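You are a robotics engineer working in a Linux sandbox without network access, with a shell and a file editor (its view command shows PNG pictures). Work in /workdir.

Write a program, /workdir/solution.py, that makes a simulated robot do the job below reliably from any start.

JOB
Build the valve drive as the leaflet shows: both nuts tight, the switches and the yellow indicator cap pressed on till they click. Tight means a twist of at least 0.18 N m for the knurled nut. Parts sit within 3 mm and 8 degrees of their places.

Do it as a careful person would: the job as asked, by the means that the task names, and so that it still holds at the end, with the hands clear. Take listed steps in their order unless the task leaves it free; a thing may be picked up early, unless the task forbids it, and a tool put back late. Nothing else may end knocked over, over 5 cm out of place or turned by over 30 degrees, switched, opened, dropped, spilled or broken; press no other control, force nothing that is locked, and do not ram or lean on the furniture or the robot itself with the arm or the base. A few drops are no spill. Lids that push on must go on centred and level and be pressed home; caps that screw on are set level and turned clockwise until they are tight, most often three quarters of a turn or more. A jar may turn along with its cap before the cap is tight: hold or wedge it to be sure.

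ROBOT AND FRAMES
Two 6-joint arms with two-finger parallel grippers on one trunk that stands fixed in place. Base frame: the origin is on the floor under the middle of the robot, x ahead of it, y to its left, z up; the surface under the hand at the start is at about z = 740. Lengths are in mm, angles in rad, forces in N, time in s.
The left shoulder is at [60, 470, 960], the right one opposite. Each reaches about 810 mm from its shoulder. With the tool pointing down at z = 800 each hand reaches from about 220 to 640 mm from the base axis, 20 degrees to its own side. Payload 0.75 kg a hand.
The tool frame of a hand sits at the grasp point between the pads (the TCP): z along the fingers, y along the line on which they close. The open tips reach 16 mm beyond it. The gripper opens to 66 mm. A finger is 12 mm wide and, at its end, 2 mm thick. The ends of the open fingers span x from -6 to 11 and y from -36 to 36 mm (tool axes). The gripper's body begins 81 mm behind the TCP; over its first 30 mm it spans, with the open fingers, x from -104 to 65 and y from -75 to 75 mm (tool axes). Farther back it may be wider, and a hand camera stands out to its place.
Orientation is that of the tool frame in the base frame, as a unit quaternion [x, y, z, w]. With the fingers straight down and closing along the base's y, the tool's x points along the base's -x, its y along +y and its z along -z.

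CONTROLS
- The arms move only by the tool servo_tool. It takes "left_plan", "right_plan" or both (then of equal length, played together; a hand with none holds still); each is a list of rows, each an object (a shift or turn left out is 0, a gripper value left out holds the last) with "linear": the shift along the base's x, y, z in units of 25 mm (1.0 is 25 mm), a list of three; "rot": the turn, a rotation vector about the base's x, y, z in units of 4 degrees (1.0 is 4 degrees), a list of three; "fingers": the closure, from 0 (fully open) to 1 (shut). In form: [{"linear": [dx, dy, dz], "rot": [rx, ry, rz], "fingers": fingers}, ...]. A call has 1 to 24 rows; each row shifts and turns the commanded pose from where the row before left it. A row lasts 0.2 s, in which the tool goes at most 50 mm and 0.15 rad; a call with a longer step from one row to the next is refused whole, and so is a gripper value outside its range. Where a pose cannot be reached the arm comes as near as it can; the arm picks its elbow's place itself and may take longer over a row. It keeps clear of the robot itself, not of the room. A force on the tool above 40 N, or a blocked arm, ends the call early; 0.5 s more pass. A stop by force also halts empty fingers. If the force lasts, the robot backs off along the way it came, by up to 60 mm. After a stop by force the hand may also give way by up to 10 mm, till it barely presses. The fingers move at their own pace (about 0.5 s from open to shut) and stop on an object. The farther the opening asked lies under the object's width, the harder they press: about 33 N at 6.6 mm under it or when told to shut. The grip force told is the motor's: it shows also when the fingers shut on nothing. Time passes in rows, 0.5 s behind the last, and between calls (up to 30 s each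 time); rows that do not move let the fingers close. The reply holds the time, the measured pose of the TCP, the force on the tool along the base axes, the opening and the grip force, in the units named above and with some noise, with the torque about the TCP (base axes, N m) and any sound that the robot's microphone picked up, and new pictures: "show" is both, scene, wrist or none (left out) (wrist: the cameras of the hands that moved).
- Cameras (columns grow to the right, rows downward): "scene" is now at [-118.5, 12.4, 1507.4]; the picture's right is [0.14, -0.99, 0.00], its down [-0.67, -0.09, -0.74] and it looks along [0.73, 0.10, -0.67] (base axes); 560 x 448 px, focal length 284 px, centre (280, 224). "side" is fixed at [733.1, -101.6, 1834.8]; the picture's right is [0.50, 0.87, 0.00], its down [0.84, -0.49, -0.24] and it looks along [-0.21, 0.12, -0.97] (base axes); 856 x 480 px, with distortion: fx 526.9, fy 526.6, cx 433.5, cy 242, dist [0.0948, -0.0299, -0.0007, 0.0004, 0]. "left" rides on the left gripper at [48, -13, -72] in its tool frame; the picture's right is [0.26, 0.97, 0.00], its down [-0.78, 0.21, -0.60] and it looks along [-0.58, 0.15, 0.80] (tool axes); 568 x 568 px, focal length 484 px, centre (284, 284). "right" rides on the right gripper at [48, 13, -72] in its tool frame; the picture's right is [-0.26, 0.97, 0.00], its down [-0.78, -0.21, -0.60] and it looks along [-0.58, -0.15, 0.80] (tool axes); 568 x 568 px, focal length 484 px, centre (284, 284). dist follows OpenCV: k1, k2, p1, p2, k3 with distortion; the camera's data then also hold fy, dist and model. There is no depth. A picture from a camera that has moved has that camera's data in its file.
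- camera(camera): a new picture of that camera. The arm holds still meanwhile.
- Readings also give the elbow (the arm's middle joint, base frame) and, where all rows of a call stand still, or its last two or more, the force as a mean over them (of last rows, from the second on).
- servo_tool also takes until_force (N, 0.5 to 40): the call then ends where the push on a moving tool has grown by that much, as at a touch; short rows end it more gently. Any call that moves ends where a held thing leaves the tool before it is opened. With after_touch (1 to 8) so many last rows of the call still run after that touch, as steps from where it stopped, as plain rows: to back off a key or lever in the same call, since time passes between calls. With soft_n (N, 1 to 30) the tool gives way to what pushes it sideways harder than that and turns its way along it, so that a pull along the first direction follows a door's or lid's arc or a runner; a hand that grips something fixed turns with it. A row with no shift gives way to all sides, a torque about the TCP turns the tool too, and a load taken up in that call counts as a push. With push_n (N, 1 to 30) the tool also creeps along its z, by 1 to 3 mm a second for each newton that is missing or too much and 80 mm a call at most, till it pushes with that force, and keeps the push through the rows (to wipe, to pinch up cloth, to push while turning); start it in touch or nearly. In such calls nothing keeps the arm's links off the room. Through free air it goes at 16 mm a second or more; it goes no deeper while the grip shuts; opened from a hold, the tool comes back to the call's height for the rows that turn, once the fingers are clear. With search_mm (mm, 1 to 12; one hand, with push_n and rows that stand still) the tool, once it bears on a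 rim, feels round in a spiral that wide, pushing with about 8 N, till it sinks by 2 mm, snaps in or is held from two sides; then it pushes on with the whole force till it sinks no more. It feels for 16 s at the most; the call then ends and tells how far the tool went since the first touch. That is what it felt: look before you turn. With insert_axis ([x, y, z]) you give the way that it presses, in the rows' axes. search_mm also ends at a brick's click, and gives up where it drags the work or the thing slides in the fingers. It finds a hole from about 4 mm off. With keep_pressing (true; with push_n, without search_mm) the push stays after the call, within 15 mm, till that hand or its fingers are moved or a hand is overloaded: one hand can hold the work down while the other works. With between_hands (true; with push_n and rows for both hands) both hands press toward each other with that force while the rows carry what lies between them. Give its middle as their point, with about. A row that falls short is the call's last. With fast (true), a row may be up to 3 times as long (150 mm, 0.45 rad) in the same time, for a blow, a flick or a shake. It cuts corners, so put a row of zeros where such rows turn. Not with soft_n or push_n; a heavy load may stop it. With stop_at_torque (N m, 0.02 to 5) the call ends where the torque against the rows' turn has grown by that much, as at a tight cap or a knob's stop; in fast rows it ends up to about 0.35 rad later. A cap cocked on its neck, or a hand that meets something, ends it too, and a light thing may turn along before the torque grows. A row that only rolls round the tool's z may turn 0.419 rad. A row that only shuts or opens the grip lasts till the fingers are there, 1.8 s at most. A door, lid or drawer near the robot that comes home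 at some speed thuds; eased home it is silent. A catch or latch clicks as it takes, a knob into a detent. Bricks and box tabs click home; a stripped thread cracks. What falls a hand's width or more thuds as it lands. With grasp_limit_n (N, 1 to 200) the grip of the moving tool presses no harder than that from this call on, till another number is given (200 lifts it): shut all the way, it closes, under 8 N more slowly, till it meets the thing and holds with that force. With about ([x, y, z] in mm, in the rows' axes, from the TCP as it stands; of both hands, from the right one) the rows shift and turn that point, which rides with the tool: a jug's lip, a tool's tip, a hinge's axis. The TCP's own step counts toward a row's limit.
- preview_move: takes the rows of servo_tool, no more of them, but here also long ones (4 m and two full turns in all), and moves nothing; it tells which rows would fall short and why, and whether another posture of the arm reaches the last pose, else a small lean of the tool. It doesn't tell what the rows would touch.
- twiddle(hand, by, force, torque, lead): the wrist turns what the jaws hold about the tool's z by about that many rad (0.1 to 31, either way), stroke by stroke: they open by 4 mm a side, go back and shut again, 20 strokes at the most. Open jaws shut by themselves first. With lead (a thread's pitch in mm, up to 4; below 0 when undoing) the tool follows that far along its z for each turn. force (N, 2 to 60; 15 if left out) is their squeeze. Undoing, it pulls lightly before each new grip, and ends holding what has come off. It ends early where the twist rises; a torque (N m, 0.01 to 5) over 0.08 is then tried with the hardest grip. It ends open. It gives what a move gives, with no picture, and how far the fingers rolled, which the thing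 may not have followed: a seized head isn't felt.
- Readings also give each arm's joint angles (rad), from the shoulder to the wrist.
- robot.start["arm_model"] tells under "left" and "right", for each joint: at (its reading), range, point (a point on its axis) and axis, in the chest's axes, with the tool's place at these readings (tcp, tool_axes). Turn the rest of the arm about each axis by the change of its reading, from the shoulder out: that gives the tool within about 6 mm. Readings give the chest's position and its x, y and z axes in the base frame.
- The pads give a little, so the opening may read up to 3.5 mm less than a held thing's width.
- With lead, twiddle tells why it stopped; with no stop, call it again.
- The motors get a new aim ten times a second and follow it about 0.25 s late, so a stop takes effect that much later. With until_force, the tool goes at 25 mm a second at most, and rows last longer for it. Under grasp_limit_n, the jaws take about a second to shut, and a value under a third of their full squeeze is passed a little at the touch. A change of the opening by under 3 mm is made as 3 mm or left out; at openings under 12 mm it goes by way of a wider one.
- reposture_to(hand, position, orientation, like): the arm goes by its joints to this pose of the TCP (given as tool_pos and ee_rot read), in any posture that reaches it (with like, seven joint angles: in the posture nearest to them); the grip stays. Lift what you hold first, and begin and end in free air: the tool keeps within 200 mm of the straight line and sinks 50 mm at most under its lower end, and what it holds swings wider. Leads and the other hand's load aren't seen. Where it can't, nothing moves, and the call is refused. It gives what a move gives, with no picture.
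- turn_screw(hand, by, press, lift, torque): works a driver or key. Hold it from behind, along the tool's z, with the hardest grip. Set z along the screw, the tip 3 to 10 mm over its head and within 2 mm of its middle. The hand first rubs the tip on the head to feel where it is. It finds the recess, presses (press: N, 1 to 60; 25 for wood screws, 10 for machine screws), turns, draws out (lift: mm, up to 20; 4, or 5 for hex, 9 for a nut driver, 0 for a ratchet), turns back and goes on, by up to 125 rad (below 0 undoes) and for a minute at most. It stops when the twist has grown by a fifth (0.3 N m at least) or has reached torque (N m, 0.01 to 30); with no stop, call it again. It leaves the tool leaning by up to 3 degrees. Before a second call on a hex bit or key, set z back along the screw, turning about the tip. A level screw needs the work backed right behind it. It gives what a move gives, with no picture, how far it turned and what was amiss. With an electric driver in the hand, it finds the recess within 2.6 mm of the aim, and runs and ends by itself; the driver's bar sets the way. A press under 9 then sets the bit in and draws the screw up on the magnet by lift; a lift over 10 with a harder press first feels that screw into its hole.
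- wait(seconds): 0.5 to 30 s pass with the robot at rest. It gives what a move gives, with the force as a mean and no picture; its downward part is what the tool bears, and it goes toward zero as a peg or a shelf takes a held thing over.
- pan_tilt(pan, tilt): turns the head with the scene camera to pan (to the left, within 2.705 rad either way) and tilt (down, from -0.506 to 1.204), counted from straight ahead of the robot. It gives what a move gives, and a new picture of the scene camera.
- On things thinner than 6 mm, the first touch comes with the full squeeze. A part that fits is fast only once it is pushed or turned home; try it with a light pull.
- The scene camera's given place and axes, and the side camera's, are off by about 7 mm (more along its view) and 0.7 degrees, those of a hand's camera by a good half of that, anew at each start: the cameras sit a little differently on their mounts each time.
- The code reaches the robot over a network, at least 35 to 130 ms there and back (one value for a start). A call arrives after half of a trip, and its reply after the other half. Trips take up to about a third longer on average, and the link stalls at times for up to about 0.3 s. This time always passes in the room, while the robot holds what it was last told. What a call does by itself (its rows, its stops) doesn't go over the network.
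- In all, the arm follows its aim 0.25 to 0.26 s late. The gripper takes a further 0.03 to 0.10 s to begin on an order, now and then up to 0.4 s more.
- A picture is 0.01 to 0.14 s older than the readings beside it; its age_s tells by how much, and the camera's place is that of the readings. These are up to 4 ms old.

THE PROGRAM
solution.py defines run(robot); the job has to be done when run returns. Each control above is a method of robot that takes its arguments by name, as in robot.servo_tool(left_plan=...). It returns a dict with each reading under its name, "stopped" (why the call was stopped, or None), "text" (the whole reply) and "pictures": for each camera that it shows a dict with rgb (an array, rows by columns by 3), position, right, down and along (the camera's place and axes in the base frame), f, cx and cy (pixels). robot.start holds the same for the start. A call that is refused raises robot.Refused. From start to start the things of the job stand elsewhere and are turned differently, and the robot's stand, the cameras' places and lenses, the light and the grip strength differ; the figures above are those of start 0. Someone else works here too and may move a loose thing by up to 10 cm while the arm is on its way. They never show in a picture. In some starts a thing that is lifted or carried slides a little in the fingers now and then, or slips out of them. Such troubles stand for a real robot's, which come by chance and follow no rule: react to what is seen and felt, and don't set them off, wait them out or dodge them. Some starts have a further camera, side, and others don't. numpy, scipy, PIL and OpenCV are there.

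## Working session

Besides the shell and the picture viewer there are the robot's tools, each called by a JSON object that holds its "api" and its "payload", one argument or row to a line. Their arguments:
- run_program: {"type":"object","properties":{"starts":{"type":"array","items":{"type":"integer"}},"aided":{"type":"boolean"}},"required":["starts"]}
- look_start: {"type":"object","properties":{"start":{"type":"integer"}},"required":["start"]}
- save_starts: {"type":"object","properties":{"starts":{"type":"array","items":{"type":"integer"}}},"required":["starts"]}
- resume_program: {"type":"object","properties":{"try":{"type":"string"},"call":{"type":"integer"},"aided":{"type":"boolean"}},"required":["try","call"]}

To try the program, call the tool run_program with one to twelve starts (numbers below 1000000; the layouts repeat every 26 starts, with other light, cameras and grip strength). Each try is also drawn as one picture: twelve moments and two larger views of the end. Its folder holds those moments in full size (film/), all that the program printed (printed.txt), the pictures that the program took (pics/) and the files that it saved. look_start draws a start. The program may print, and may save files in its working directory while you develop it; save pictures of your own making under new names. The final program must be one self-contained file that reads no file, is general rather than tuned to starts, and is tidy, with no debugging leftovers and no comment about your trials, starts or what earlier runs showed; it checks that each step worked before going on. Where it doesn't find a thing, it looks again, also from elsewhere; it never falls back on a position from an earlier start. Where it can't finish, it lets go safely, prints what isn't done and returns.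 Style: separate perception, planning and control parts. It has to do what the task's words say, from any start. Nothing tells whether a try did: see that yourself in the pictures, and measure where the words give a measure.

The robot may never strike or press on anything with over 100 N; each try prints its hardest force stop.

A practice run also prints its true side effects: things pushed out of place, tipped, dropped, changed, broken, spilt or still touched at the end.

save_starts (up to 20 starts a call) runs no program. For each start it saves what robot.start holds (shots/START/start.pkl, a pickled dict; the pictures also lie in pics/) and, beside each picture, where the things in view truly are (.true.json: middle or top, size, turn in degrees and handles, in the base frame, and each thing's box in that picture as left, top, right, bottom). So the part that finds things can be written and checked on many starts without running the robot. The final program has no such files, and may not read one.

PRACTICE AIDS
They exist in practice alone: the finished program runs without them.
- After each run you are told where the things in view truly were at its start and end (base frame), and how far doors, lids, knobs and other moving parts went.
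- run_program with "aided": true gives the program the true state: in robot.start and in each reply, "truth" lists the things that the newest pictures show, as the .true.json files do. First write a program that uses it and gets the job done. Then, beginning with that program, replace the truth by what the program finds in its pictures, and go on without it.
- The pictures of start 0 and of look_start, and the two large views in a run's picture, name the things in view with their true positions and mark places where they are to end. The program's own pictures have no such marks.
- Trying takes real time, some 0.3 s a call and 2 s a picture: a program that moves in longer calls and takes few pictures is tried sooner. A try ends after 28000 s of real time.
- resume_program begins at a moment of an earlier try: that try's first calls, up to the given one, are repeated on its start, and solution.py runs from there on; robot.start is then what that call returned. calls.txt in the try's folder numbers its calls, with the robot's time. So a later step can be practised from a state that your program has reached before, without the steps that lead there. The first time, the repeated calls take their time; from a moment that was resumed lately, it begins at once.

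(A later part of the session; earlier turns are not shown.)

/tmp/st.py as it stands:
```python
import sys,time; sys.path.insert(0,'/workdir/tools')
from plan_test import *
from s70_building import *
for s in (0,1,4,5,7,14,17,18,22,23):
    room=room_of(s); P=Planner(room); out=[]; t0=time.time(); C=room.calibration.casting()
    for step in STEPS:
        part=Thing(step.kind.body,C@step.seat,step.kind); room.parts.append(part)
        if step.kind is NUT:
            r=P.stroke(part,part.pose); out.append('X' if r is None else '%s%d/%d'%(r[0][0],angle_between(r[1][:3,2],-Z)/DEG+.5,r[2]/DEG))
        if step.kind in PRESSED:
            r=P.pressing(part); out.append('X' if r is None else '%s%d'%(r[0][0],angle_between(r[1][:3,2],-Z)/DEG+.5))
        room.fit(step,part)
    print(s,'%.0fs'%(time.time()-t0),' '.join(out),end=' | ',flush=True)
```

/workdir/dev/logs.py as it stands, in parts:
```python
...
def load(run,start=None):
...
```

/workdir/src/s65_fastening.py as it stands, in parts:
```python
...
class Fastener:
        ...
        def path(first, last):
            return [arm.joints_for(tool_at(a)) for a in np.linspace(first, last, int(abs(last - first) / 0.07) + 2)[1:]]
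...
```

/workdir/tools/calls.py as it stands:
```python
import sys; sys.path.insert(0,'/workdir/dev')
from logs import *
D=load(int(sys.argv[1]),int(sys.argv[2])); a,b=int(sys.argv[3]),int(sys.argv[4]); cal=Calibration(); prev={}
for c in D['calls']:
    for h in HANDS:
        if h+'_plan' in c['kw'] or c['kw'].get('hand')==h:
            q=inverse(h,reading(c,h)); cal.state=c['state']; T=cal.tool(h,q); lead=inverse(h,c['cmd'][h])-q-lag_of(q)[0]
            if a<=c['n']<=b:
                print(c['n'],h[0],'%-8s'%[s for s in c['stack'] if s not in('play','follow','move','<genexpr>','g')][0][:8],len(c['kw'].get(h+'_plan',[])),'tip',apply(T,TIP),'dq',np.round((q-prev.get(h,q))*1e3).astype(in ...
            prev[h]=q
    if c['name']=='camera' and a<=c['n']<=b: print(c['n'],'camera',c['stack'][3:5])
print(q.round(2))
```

View /workdir/runs/031_start131/film.png

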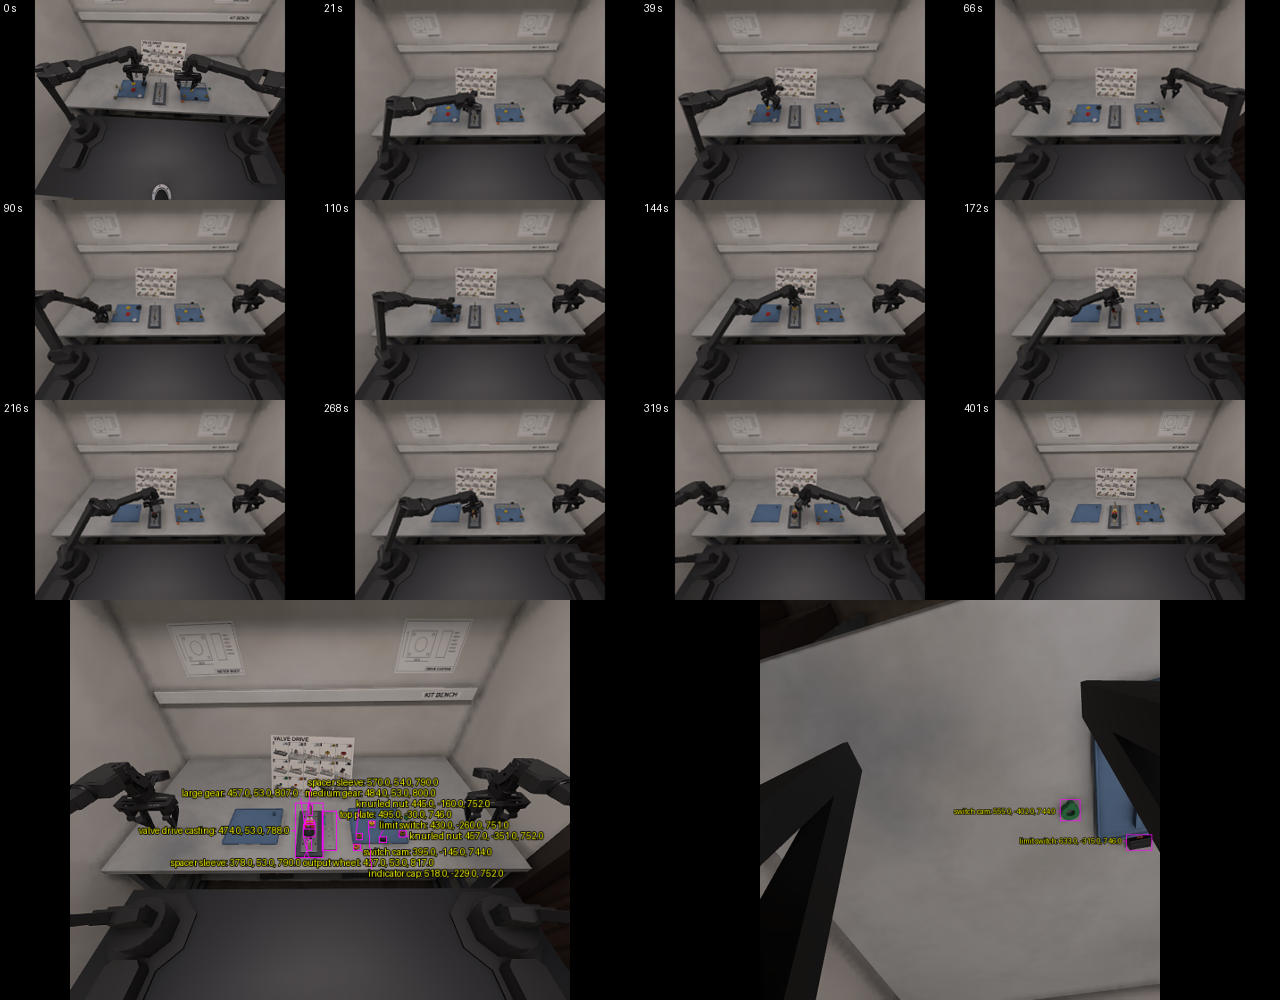

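```bash
cd /workdir; python3 tools/calls.py 031 131 205 216 | cut -c1-200; python3 tools/shots.py 031 131 211,212 1 2; cat src/s22_job.py | head -140
```

```text
205 r travel   18 tip [486.7  28.2 875.8] dq [  857   141  -686 -1367   193  2804] lead [ -4  27 -35  -3   6  -4] F [-10 -16  -2] 51.7  
206 r bring_ov 8 tip [474.2  52.9 885.1] dq [  63   18  -20 -114  -25  247] lead [ -1  28 -26  -6   5  -6] F [ -8 -17   0] 57.6  
207 r grip     1 tip [474.4  52.9 885.1] dq [ 0 -1  2 -2 -2  2] lead [ -1  29 -29  -4   7  -8] F [-3 -4  1] 0.0  
208 r travel   11 tip [403.4  -7.  912.2] dq [ -149  -375   467   647     4 -1165] lead [ -3   0 -21   5  15  -6] F [ 7  9 -2] 66.0  
209 camera ['view', 'relocate_casting']
210 r travel   4 tip [402.1 -32.3 922.9] dq [ -28   33 -107    8  207    6] lead [ -1  20 -17   1   7  -1] F [-10 -13  -3] 66.0  
211 camera ['view', 'scan']
212 r travel   4 tip [429.  -69.5 935.3] dq [ -82   92 -211    2  240   -5] lead [  5  39 -49   4  28   0] F [-12 -13  -4] 66.0  
213 camera ['view', 'examine']
214 r travel   5 tip [405.6  -8.  913.3] dq [ 105 -117  299   -7 -430  -13] lead [ 3 -7 -2 -6 -7  6] F [11 15  0] 66.0  
215 camera ['view', 'relocate_casting']
216 r travel   5 tip [425.8 -66.7 936. ] dq [ -96  126 -317    5  445   14] lead [ 1 12  5  5 -4  4] F [-13 -14  -3] 66.0  
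[-0.  -0.4  2.1  0.   1.4 -0. ]
from s20_models import *  # LINK

# =====================================================================================
# The job: the kinds of part, how each can be held, and the leaflet's steps
# =====================================================================================


def annulus(z, radius, bore):
    a = np.arange(36) * 2.4
    r = np.linspace(bore + 0.25 * (radius - bore), radius - 0.2 * (radius - bore), 36)
    return np.c_[r * np.cos(a), r * np.sin(a), np.full(36, z)]


def drum(top, radius, bore, bottom=0.0):
    """Points on the top, on the bottom and on the side of a round body."""
    side = annulus(0, radius + 0.2, radius + 0.2) + np.linspace(0.8 * bottom + 0.2 * top, 0.2 * bottom + 0.8 * top, 36)[:, None] * Z
    return [annulus(top, radius, bore), annulus(bottom, radius, bore), side]


def lattice(xs, ys, zs):
    return np.array(list(itertools.product(xs, ys, zs)), float)


def lying(down, centre, height):
    """The pose on a level plane of a part whose direction down points at the plane from this height."""
    R = rot_x(np.pi) if down[2] > 0.999 else rot(shortest_turn(np.asarray(down, float), -Z))
    return pose(height * Z - R @ centre, R)


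def balance(body):
    """A part's centre of mass, and the poses in which it lies firmly, from the most upright one on."""
    if body.hulls:
        corners, planes = body.hulls[0]
        centre = corners.mean(0)
        faces = [(n, ((body.corners() - centre) @ n).max()) for n in planes[:, :3]]
    else:
        _, _, radii, bottoms, tops = body.cylinders[body.cylinders[:, 1] == 0].T
        centre = np.average((bottoms + tops) / 2, weights=radii ** 2 * (tops - bottoms)) * Z
        profile = np.vstack([np.c_[side * radii, zs - centre[2]] for side in (-1, 1) for zs in (bottoms, tops)])
        hull, faces = ConvexHull(profile), []
        for (out, up, offset), ends in zip(hull.equations, profile[hull.simplices]):
            along = ends @ [-up, out]
            if out > -1e-6 and min(-along.min(), along.max()) > -0.19 * offset:
                faces.append((np.array([out, 0, up]), -offset))
    return centre, [lying(down, centre, height) for down, height in sorted(faces, key=lambda face: face[0][2])]


class Kind:
    """A kind of part. Its frame is under its middle, with z up as it is fitted."""

    def __init__(self, name, body, side, copies, holds, face, colour, yaw_period=0.0, marks=None, reversible=False):
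        self.name, self.body = name, body
        self.side = side                 # the tray that it lies on or near
        self.copies = copies             # turns about z that leave it the same; 0 for a round part
        self.holds = holds               # (azimuths, width, places for the fingertips from best to worst)
        self.face = face                 # (height, radius, bore) of its most telling round face
        self.colour = colour
        self.marks = marks or [(colour, drum(*face))]         # (colour, faces that show it); the first is searched for
        self.yaw_period = yaw_period     # of the teeth, or of the whole outline
        self.reversible = reversible     # the same either way up
        corners = body.corners()
        self.height = float(corners[:, 2].max())
        self.radius = float(np.linalg.norm(corners[:, :2], axis=1).max())
        self.centre, self.lies = balance(body)


def all_round(width, *heights):
    return [([0], width, [(0, 0, z) for z in heights])]


def gear_kind(name, teeth, colour):
    return Kind(name, gear_body(teeth), "left", 0, all_round(11, 7.5), (5.8, teeth / 2 - 1, 3), colour,
                2 * np.pi / teeth)


def cam_kind(colour):
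    azimuths = [a + turn for a in (-8, 0, 8, 57, 65, 75, 90, 105, 115, 123) for turn in (0, 180)]
    holds = [([a], 27.2 if abs(wrap(a, 180)) < 30 else 23, [(0, -2.1 * (abs(wrap(a, 180)) < 30), z) for z in (2.2, 4.8)])
             for a in azimuths]
    return Kind(colour + " cam", cam_body(), "right", 1, holds, (9, 11.5, 6.3), colour, 2 * np.pi, reversible=True)


MOTOR = Kind("motor", motor_body(), "left", 0, all_round(28, 8.5, 12) + all_round(11, 21), (29, 6, 1.5), "gold", np.pi / 6,
             [("gold", drum(29, 6, 1.5, 19)), ("steel", drum(19, 12.5, 7)[:2])])
GEARS = gear_kind("white gear", 30, "white"), gear_kind("yellow gear", 36, "yellow"), gear_kind("red gear", 42, "red")
WHEEL = Kind("output wheel", wheel_body(), "left", 0, all_round(10, 35, 46, 58), (29.8, 23, 6), "black", np.pi / 24,
             [("black", drum(29.8, 23, 6, 24))])
SLEEVE = Kind("sleeve", sleeve_body(), "left", 0, all_round(18, 30, 42), (52, 9, 5), "beige", reversible=True)
TOP_PLATE = Kind("top plate", plate_body(), "right", 1,
                 [([0, 180], 52, [(x, 0, z) for z in (-2.5, 1.2) for x in (0, -12, 12, -26, 26)])], None, "teal",
                 marks=[("teal", [lattice(range(-83, -26, 4), (-19.5, -14.7), [PLATE])])])
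NUT = Kind("nut", nut_body(), "right", 0, all_round(26, 3.5, 7), (14, 12.3, 4.6), "brass",
           marks=[("brass", drum(14, 12.3, 4.6, 4.1))])
SWITCH = Kind("switch", switch_body(), "right", 2, [([0], 12, [(0, 0, 8)]), ([90], 28, [(0, 0, z) for z in (8, 3, -2)])],
              (18.8, 3.5, 0), "dark",
              marks=[("faint orange", [lattice((-2, 0, 2), (-1, 1), [18.8])]
                      + [lattice((-2.5, -1, 1, 2.5), [y], [17.9]) for y in (-2.45, 2.45)]),
                     ("dark", [np.vstack([lattice((-10, -7, 7, 10), (-5.7, 5.7), (4, 7, 12)),
                                          lattice((-11, -8, 8, 11), (-3, 3), (0, 16.7))])])])
CAMS = cam_kind("green"), cam_kind("orange")
CAP = Kind("indicator cap", cap_body(), "right", 2, [(range(0, 180, 15), 26, [(0, 0, 3.5), (0, 0, 6.5)])],
           (15, 11.5, 0), "yellow", np.pi)


class Step:
    """One part of the leaflet: its seat on the casting, and the heights at which it meets a guide."""

    def __init__(self, kind, x, y, z, *entries, proud=0.0):
        self.kind, self.seat, self.entries = kind, pose([x, y, z]), entries
        self.rest = shifted(self.seat, proud * Z)      # where it lies till it is screwed or pressed home

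    def holds(self, T):
        """Whether a part at this pose (casting's frame) is in its place, fastened or not."""
        yaw = wrap(heading(T[:3, 0]), 2 * np.pi / self.kind.copies) if self.kind.copies else 0.0
        return (norm(T[:2, 3] - self.seat[:2, 3]) < 4 and self.seat[2, 3] - 4 < T[2, 3] < self.rest[2, 3] + 2.5
                and angle_between(T[:3, 2], Z) < 5 * DEG and abs(yaw) < 5.5 * DEG)


PLATE_Z = DECK + 52
PLATE_TOP = PLATE_Z + PLATE
SHAFT_TOP = 110.5
THREAD_PITCH, NUT_WIDTH = 1.25, 24.5
STEPS = ([Step(MOTOR, MOTOR_X, 0, DECK, RING_TOP)]
         + [Step(gear, x, 0, z, PIN_TOP + 1) for gear, x, z in zip(GEARS, PIN_X, SHOULDERS)]
         + [Step(WHEEL, BUSH_X, 0, SHAFT_TOP - 69, BUSH_TOP)]
         + [Step(SLEEVE, x, 0, DECK, POST_TOP) for x in POST_X]
         + [Step(TOP_PLATE, 0, 0, PLATE_Z, SHAFT_TOP, POST_TOP)]
         + [Step(NUT, x, 0, PLATE_TOP, POST_TOP, proud=7.2) for x in POST_X]
         + [Step(SWITCH, SWITCH_X, y, PLATE_TOP, PLATE_Z + 13, proud=1.7) for y in (-SWITCH_Y, SWITCH_Y)]
         + [Step(cam, BUSH_X, 0, PLATE_TOP + 9 * i, SHAFT_TOP) for i, cam in enumerate(CAMS)]
         + [Step(CAP, BUSH_X, 0, SHAFT_TOP - 8.2, SHAFT_TOP, proud=2.0)])
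KINDS = list(dict.fromkeys(step.kind for step in STEPS))

# Parts that click home: the height of the face to press on, the fingers' opening, and the fingers' azimuths.
PRESSED = {SWITCH: (16.7, 14.0, [a + turn for a in (90, 78, 102, 66, 114) for turn in (0, 180)]),
           CAP: (15.0, 6.0, range(0, 360, 15))}
```

```bash
cd /workdir; grep -n "output wheel" runs/031_start146/notes.txt | head; awk '/== output wheel/{p=1} p' runs/031_start146/notes.txt | cut -c1-200 | head -70
```

```text
71:122 179s == output wheel
73:124 185s SETBACK the output wheel is not where it was
75:224 416s SETBACK the output wheel was not found
122 179s == output wheel
122 179s transfer left True lean 3.09 [632.2 376.1 773.6]
124 185s SETBACK the output wheel is not where it was
126 190s casting 4 True 0.88 353.18 [-0.9 -0.   0.3  0.   0.1 -0.1]
224 416s SETBACK the output wheel was not found
226 423s casting 4 True 0.88 341.49 [-0.4  0.2  0.4  0.1  0.1 -0. ]
226 423s Traceback (most recent call last):
  File "/workdir/dev/full.py", line 45, in go
    if step not in B.room.fitted: B.carry_out(step)
                                  ~~~~~~~~~~~^^^^^^
  File "/workdir/src/s70_building.py", line 80, in carry_out
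    if self.advance(step):
       ~~~~~~~~~~~~^^^^^^
  File "/workdir/dev/full.py", line 36, in advance
    if len(last)>patience or sum('not found' in n for n in last): raise RuntimeError('setbacks')
                                                                  ^^^^^^^^^^^^^^^^^^^^^^^^^^^^^^
RuntimeError: setbacks
```

```bash
cd /workdir; cat runs/031_start146/notes.txt | cut -c1-170 | head -72; cat tools/shots.py tools/st.py tools/calls.py; cat dev/logs.py
```

```text
12 18s casting 0 True 0.83 475.65 [ 0.5  1.   0.2 -0.1 -0.  -0. ]
14 20s casting 0 True 0.81 422.32 [ 0.   0.5  0.1  0.   0.  -0. ]
16 23s casting 0 True 0.85 450.97 [-0.1  0.9  0.4  0.3 -0.3  0. ]
26 41s casting 0 True 0.87 541.49 [-8.1  4.2  6.2  1.  -0.7  2.6]
28 43s casting 0 True 0.89 538.52 [-0.6  0.1 -0.3  0.1  0.1  0.1]
30 46s casting 0 True 0.86 512.71 [-0.9 -1.2 -2.3 -0.4  0.3  0. ]
40 64s survey motor:0.82 white ge:0.95 yellow g:0.97 red gear:0.74 output w:0.73 sleeve:0.86 sleeve:0.90 nut:0.91 green ca:0.89 orange c:0.86 top plat:0.84 indicato:0.86 
40 64s == motor
40 64s transfer left True lean 16.18 [444.5 470.6 759.4]
44 72s look [ 0.5 -6.9 -0.4  0.1 -0.3 -0. ] 0.86
48 78s closed 26.50 28 [-0.  -0.9 -0.7 -0.   0.1  0.2]
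50 79s in hand 0.86 [ 0.4  0.1  1.   0.2  1.7 -0. ] 26.50
52 84s in hand 0.86 [ 0.4  0.1  1.   0.2  1.7 -0. ] 26.50
52 84s casting 0 True 0.90 87.76 [-0.2  0.3 -0.5 -0.   0.   0. ]
53 87s lower 11.00 [ 1.8 -0.9  8.4 -0.2 -0.4 -0.2] [-2.6  1.5  2.7] 
54 87s in hand 0.75 [ 0.4  0.1  0.8  0.2  1.5 -0. ] 26.50
54 87s casting 0 True 0.78 109.29 [-0.3 -0.  -0.5 -0.1 -0.  -0. ]
55 89s aim 0 [-0.  -0.6  8.5 -0.1  0.1  0.1]
56 90s lower -2.00 [-0.9 -0.1 -0.4 -0.1 -0.   0.1] [-13.8   9.1   3.8] 
60 94s casting 0 True 0.81 166.05 [ 0.1 -0.2 -0.1  0.  -0.  -0. ]
60 94s seen 0.81 [-0.5  0.3 -0.1 -0.1 -0.1  0. ]
60 94s == white gear
60 94s transfer left True lean 12.00 [543.7 385.1 752.5]
62 98s look [-2.3 -7.9  0.1  0.1 -0.2  0. ] 0.92
66 103s closed 9.90 11 [ 1.2 -0.7  0.4  0.1 -0.2 -0.2]
68 104s in hand 0.85 [-0.   0.2  0.2 -0.5 -0.5  0.1] 9.90
70 108s in hand 0.72 [-0.1  0.2  0.5 -0.3 -0.4  0.1] 9.90
70 108s casting 0 True 0.77 100.74 [0.  0.  0.2 0.  0.  0. ]
71 110s lower 43.00 [ 0.7  0.8 43.1 -0.  -0.3 -0.1] [ 0.9 -0.8  3. ] 
72 110s in hand 0.74 [-0.1  0.2  0.5 -0.3 -0.4  0.1] 9.90
72 110s casting 0 True 0.72 94.50 [ 0.3  0.1 -0.1  0.  -0.   0. ]
72 110s aim 0 [ 0.6  0.5 42.6 -0.  -0.2 -0.1]
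73 112s lower 30.00 [-0.1 -0.2 28.6 -0.1 -0.1  0.3] [ 3.2 -1.9  2.2] 
74 113s lower 22.00 [-0.4  0.2 21.9  0.  -0.1 -0.3] [-1.8  0.2  2.6] 
75 114s lower -2.00 [-0.6  0.4 -0.3  0.1 -0.1  0.1] [ 1.6 -0.5  8.2] 
79 119s casting 0 True 0.86 177.65 [-0.3  0.1  0.2  0.  -0.  -0. ]
79 119s seen 0.87 [-0.2  0.3  0.1 -0.1  0.3 -0. ]
79 119s == yellow gear
79 119s transfer left True lean 7.64 [490.8 332.9 752.5]
81 123s look [-3.4 -6.8 -0.1 -0.2 -0.5  0. ] 0.94
85 128s closed 9.90 11 [ 1.   0.9  0.1 -0.   0.5  0.2]
87 129s in hand 0.90 [-0.2  0.1  0.1  0.1 -0.2 -0. ] 9.90
89 132s in hand 0.88 [-0.2  0.   0.3  0.   0.3 -0. ] 9.90
89 132s casting 0 True 0.84 78.35 [ 0.4 -0.1 -0.2  0.   0.   0. ]
90 134s lower 36.00 [-0.1 -0.8 35.1 -0.1 -0.1  0.2] [ 15.2 -11.9  -1.7] 
91 134s in hand 0.89 [-0.3  0.1  0.4  0.1  0.1 -0. ] 9.90
91 134s casting 0 True 0.87 77.50 [0.  0.3 0.2 0.  0.  0. ]
91 134s aim 0 [-0.1 -0.7 34.9 -0.  -0.   0.2]
92 137s lower 23.00 [-0.9 -0.2 25.7  0.1  0.1  0. ] [-1.9  0.2  7. ] 
93 138s lower 15.00 [ 0.   0.  15.1 -0.   0.  -0.1] [ 1.9 -2.2  3. ] 
94 139s lower -2.00 [-0.6  0.  -0.3 -0.1  0.1 -0.1] [ 3.  -1.3  8.9] 
98 144s casting 0 True 0.90 195.47 [ 0.  -0.   0.4 -0.   0.  -0. ]
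98 144s seen 0.88 [-0.3  0.  -0.6 -0.   0.4 -0. ]
98 144s == red gear
98 144s transfer left True lean 0.46 [505.  479.1 752.5]
100 149s look [ 0.1 -7.5  0.   0.1 -0.4 -0. ] 0.96
105 155s closed 9.90 11 [-1.1  0.3 -0.4  0.   0.4 -0.4]
107 157s in hand 0.90 [ 0.2 -0.   0.6  0.4  0.3 -0. ] 9.90
110 166s in hand 0.88 [-0.   0.   1.1  0.4  0.1 -0. ] 9.90
110 166s casting 0 True 0.80 131.11 [ 1.   0.8  0.6  0.1 -0.1  0.1]
111 167s lower 29.00 [ 1.2 -0.9 25.  -0.4 -0.2 -0.2] [ 3.6 -3.2  2. ] 
112 167s in hand 0.89 [-0.   0.1  1.   0.4  0.1 -0. ] 9.90
112 167s casting 0 True 0.81 94.75 [ 0.2  0.6 -2.2  0.1  0.1  0.1]
114 170s aim 0 [-0.2  0.2 27.9 -0.1  0.1  0.1]
115 171s lower 16.00 [-0.7  0.3 18.9  0.   0.4  0.1] [ 0.9 -0.3  6.2] 
116 172s helped [ 0.1  0.3 12.8 -0.  -0.  -0.1] [ 2.3 -2.   4.8]
117 174s lower 8.00 [-0.6  0.8  8.3 -0.  -0.  -0.1] [ 2.2 -1.   1.7] 
118 175s lower -2.00 [-0.1  0.5  0.2  0.  -0.  -0.1] [ 2.2 -2.5  7.6] 
122 179s casting 0 True 0.81 209.19 [-0.3 -0.3  1.  -0.   0.1 -0. ]
122 179s seen 0.90 [0.2 0.3 0.2 0.5 0.1 0. ]
122 179s == output wheel
122 179s transfer left True lean 3.09 [632.2 376.1 773.6]
"shots.py RUN START n1,n2,... [scale] [cols]: pictures at these calls with the believed things drawn"
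import sys; sys.path.insert(0,'/workdir/dev')
from logs import *
def room_at(sh):
    room=Room(copy.deepcopy(sh['cal'])); room.casting_found=True
    room.trays={k:Thing(tray_body(k),T,quality=.8) for k,T in sh['trays'].items()}
    room.edge=pose([min([T[0,3] for T in sh['trays'].values()] or [400])-215,0,740])
    if sh['leaflet'] is not None: room.leaflet=Thing(leaflet_body(),sh['leaflet'])
    for n,T in sh['parts']: room.parts.append(Thing(BYNAME[n].body,T,BYNAME[n],.8))
    for i in sh['fitted']:
        p=Thing(STEPS[i].kind.body,pose(),STEPS[i].kind); room.parts.append(p); room.fit(STEPS[i],p)
    return room
if __name__=='__main__':
    D=load(int(sys.argv[1]),int(sys.argv[2])); ns=list(map(int,sys.argv[3].split(','))); sc=float(sys.argv[4]) if len(sys.argv)>4 else .8; ims=[]
    for n in ns:
        sh=min(D['shots'],key=lambda s:abs(s['n']-n)); p=pic_of(sh); room=room_at(sh); b=inv(p.camera)
        items=[(t.body,b@t.pose,(0,0,255) if t.kind else (0,255,0)) for t in room.things() if t.kind or t.body is room.assembly] if len(sys.argv)<7 else []
        ims.append(overlay(p,items,sc,text='%d %s %s'%(sh['n'],sh['h'],sh['stack'][2] if len(sh['stack'])>2 else '')))
    sheet(ims,int(sys.argv[5]) if len(sys.argv)>5 else 3)
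"helpers: a room and planner from a mark of a run"
import sys; sys.path.insert(0,'/workdir/dev')
from logs import *
def room_of(S):
    room=Room(Calibration()); room.calibration.__dict__.update(copy.deepcopy(S['cal'])); room.casting_found=True
    room.trays={k:Thing(tray_body(k),T,quality=.8) for k,T in S['trays'].items()}; room.leaflet=Thing(leaflet_body(),S['leaflet']); room.edge=S['edge']
    for n,T,q,fast in S['parts']: room.parts.append(Thing(BYNAME[n].body,T,BYNAME[n],q))
    for i in S['fitted']:
        p=Thing(STEPS[i].kind.body,pose(),STEPS[i].kind); room.parts.append(p); room.fit(STEPS[i],p)
    return room
def shot(D,n): return min(D['shots'],key=lambda s:abs(s['n']-n))
import sys; sys.path.insert(0,'/workdir/dev')
from logs import *
D=load(int(sys.argv[1]),int(sys.argv[2])); a,b=int(sys.argv[3]),int(sys.argv[4]); cal=Calibration(); prev={}
for c in D['calls']:
    for h in HANDS:
        if h+'_plan' in c['kw'] or c['kw'].get('hand')==h:
            q=inverse(h,reading(c,h)); cal.state=c['state']; T=cal.tool(h,q); lead=inverse(h,c['cmd'][h])-q-lag_of(q)[0]
            if a<=c['n']<=b:
                print(c['n'],h[0],'%-8s'%[s for s in c['stack'] if s not in('play','follow','move','<genexpr>','g')][0][:8],len(c['kw'].get(h+'_plan',[])),'tip',apply(T,TIP),'dq',np.round((q-prev.get(h,q))*1e3).astype(int),'lead',np.round(lead*1e3).astype(int),'F',np.round(c['r'][h+'_force']).astype(int),c['r'][h+'_gripper_width'],(c['r']['stopped'] or '')[:70],c['r'].get('heard',''))
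            prev[h]=q
    if c['name']=='camera' and a<=c['n']<=b: print(c['n'],'camera',c['stack'][3:5])
print(q.round(2))
import sys,glob,json; sys.path.insert(0,'/workdir/dev')
from rig import *
from viz import *
BYNAME={k.name:k for k in KINDS}
NAMES={'drive motor':MOTOR,'small gear':GEARS[0],'medium gear':GEARS[1],'large gear':GEARS[2],'output wheel':WHEEL,'top plate':TOP_PLATE,'spacer sleeve':SLEEVE,'knurled nut':NUT,'limit switch':SWITCH,'indicator cap':CAP,'switch cam':CAMS[0]}
def load(run,start=None):
    d=glob.glob('/workdir/runs/%03d_start%s'%(run,'*' if start is None else start))
    if start is None: return [load(run,int(x.split('start')[1])) for x in sorted(d) if os.path.exists(x+'/log.pkl')]
    d=d[0]; D=pickle.load(open(d+'/log.pkl','rb')); D['dir']=d; D['start']=start
    for h in HANDS:
        fs=sorted((f for f in glob.glob(d+'/pics/*_%s.png'%h) if not os.path.basename(f).startswith('000')),key=lambda f:int(os.path.basename(f).split('_')[0]))
        L=[sh for sh in D['shots'] if sh['h']==h]
        for sh,f in zip(L[::-1],fs[::-1]): sh['file']=f; sh['start']=start; sh['D']=D
    return D
def pic_of(sh,cal=None):
    p=Picture(dict(sh['shot'],rgb=cv2.imread(sh['file'])[...,::-1])); cal=cal or sh['cal']; m=cal.mount(sh['h'])
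    p.camera=cal.tool(sh['h'],sh['joints'])@m; p.blockers.append((finger_solids(sh['opening']),inv(m),.6)); p.hand=sh['h']; p.joints=sh['joints']
    return p
def reading(c,h): return pose(c['r'][h+'_tool_pos'],Rotation.from_quat(c['r'][h+'_ee_rot']).as_matrix())
```

View /tmp/m.png

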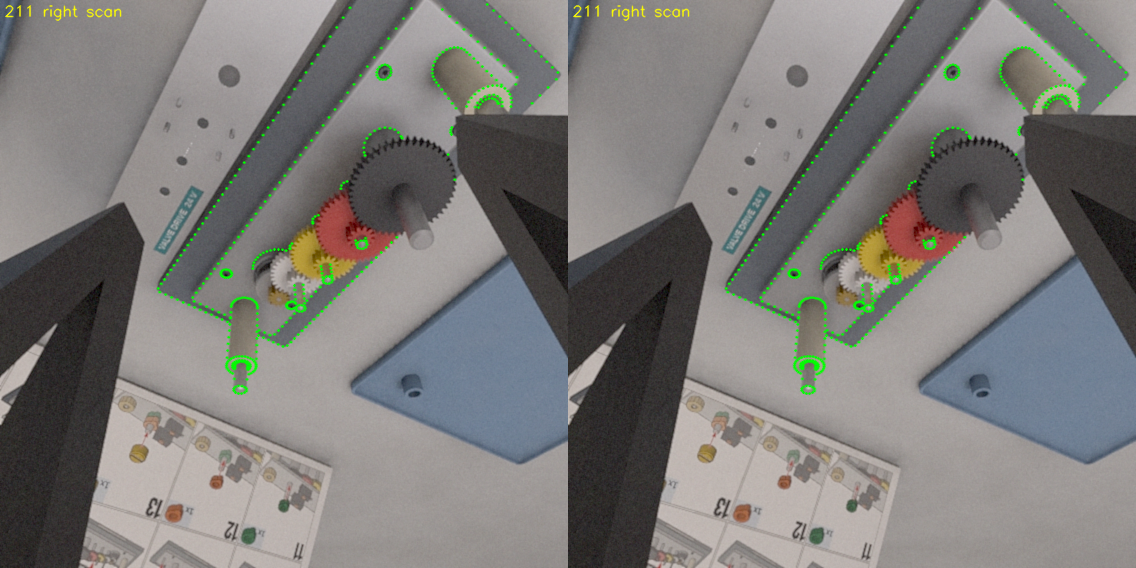

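```bash
cd /workdir; python3 - <<'E'
import sys; sys.path.insert(0,'/workdir/tools')
from st import *
D=load(31,146)
print([ (s['n'],s['h'][0]) for s in D['shots'] if s['n']<130])
last=None
for c in D['calls']:
    tr=c['r'].get('truth') or c.get('truth')
    if tr:
        for t in tr:
            if 'wheel' in t['name']:
                m=np.round(t['middle'])
                if last is None or np.abs(m-last).max()>1: print(c['n'],c['r']['time_s'],t)
                last=m
E
ls runs/031_start146 runs/031_start146/film; cat runs/031_start146/printed.txt | tail -20 | cut -c1-300
```

```text
[(6, 'l'), (7, 'r'), (10, 'l'), (12, 'l'), (14, 'l'), (16, 'l'), (18, 'l'), (20, 'l'), (22, 'l'), (26, 'r'), (28, 'r'), (30, 'r'), (32, 'r'), (34, 'r'), (36, 'r'), (38, 'r'), (40, 'r'), (44, 'l'), (50, 'l'), (52, 'l'), (54, 'l'), (60, 'l'), (62, 'l'), (68, 'l'), (70, 'l'), (72, 'l'), (79, 'l'), (81, 'l'), (87, 'l'), (89, 'l'), (91, 'l'), (98, 'l'), (100, 'l'), (107, 'l'), (110, 'l'), (112, 'l'), (122, 'l'), (124, 'l'), (126, 'l'), (128, 'l')]
runs/031_start146:
calls.txt
film
film.png
log.pkl
notes.txt
pics
printed.txt
solution.py

runs/031_start146/film:
00_0s.png
01_21s.png
02_41s.png
03_69s.png
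04_90s.png
05_110s.png
06_137s.png
07_171s.png
08_221s.png
09_280s.png
10_338s.png
11_427s.png
fitted 4 setbacks 2 427s cpu 143 MB 236 ^
RuntimeError: setbacks
Traceback (most recent call last):
  File "<stdin>", line 11, in <module>
KeyError: 'middle'
```

View /workdir/runs/031_start146/film.png

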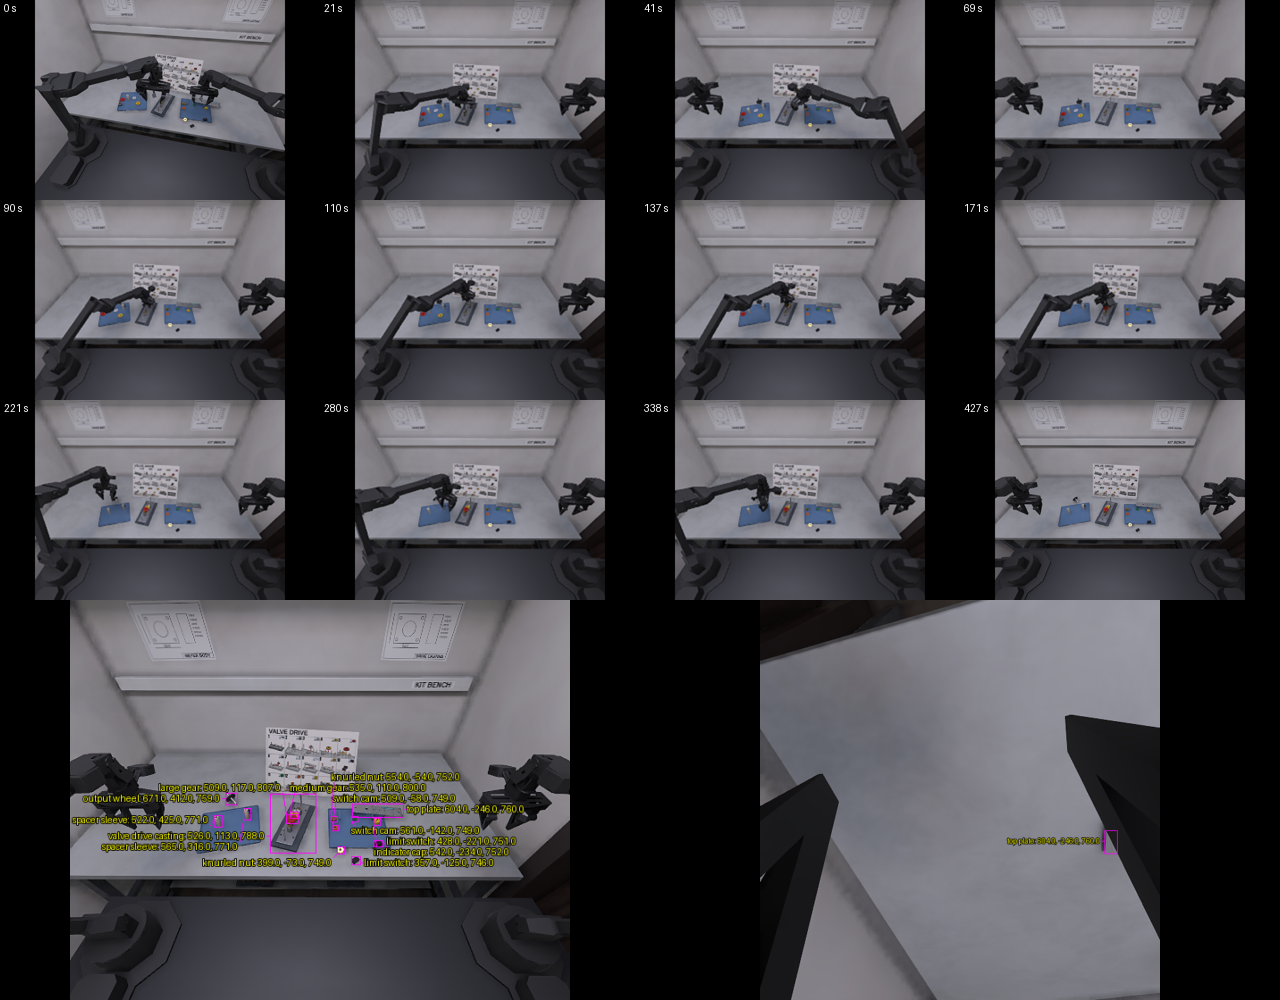

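```bash
cd /workdir; python3 - <<'E'
import sys; sys.path.insert(0,'/workdir/tools')
from st import *
D=load(31,146)
last=None
for c in D['calls']:
    tr=c['r'].get('truth') or c.get('truth')
    if tr:
        for t in tr:
            if 'wheel' in t['name']:
                m=np.round(t.get('middle',t.get('top', t.get('position',[0,0,0]))))
                if last is None or np.abs(m-last).max()>1: print(c['n'],c['r']['time_s'],t)
                last=m
E
python3 tools/calls.py 031 146 118 128 | cut -c1-200;  python3 tools/shots.py 031 146 18,20,22,100,124,128 0.8 3
```

```text
1 0.9 {'name': 'output wheel', 'centre': [633.0, 368.0, 774.0], 'size': [47.0, 47.0, 69.0], 'yaw': 172.0, 'tilt': 0, 'foot_top_z': [740.0, 809.0]}
118 l lower    3 tip [504.9 116.2 807.3] dq [  0   7  14   0 -21   1] lead [  1  16  14   0 -11   4] F [ 2 -2  8] 9.9  
119 l grip     1 tip [504.5 116.6 806. ] dq [ 0 -1  7  0 -6  0] lead [ 1 17  7  0 -5  5] F [-3  3  4] 17.2  
120 l release  6 tip [505.1 116.  849.3] dq [  1 -46 -59  -2  99   3] lead [  0 -16  -5   2   5   0] F [ 5 -5 -4] 16.9  
121 l grip     1 tip [505.5 115.5 854. ] dq [  0  -3 -10  -1  10   1] lead [  0 -13   5   2  -6  -1] F [ 5 -4 -3] 66.0  
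122 camera ['check_on_casting', 'advance']
123 l travel   21 tip [632.4 377.8 819.7] dq [-523   66  -11    9  -97 1848] lead [ 1 17  1  2 -7  4] F [-6  1  2] 66.0  
124 camera ['take_hold', 'pick']
125 l travel   11 tip [454.6 140.5 919.2] dq [ 541 -399  393  -15  -23   55] lead [ -2 -16  -2  -2   6   1] F [11 -9 -1] 66.0  
126 camera ['view', 'relocate_casting']
127 l travel   9 tip [554.8 366.4 935.3] dq [-492   71 -177    7  236   10] lead [  2  18 -16   1  10   1] F [-12   2  -3] 66.0  
128 camera ['view', 'scan']
[-0.1 -0.4  2.1  0.1  1.4 -0.1]
```

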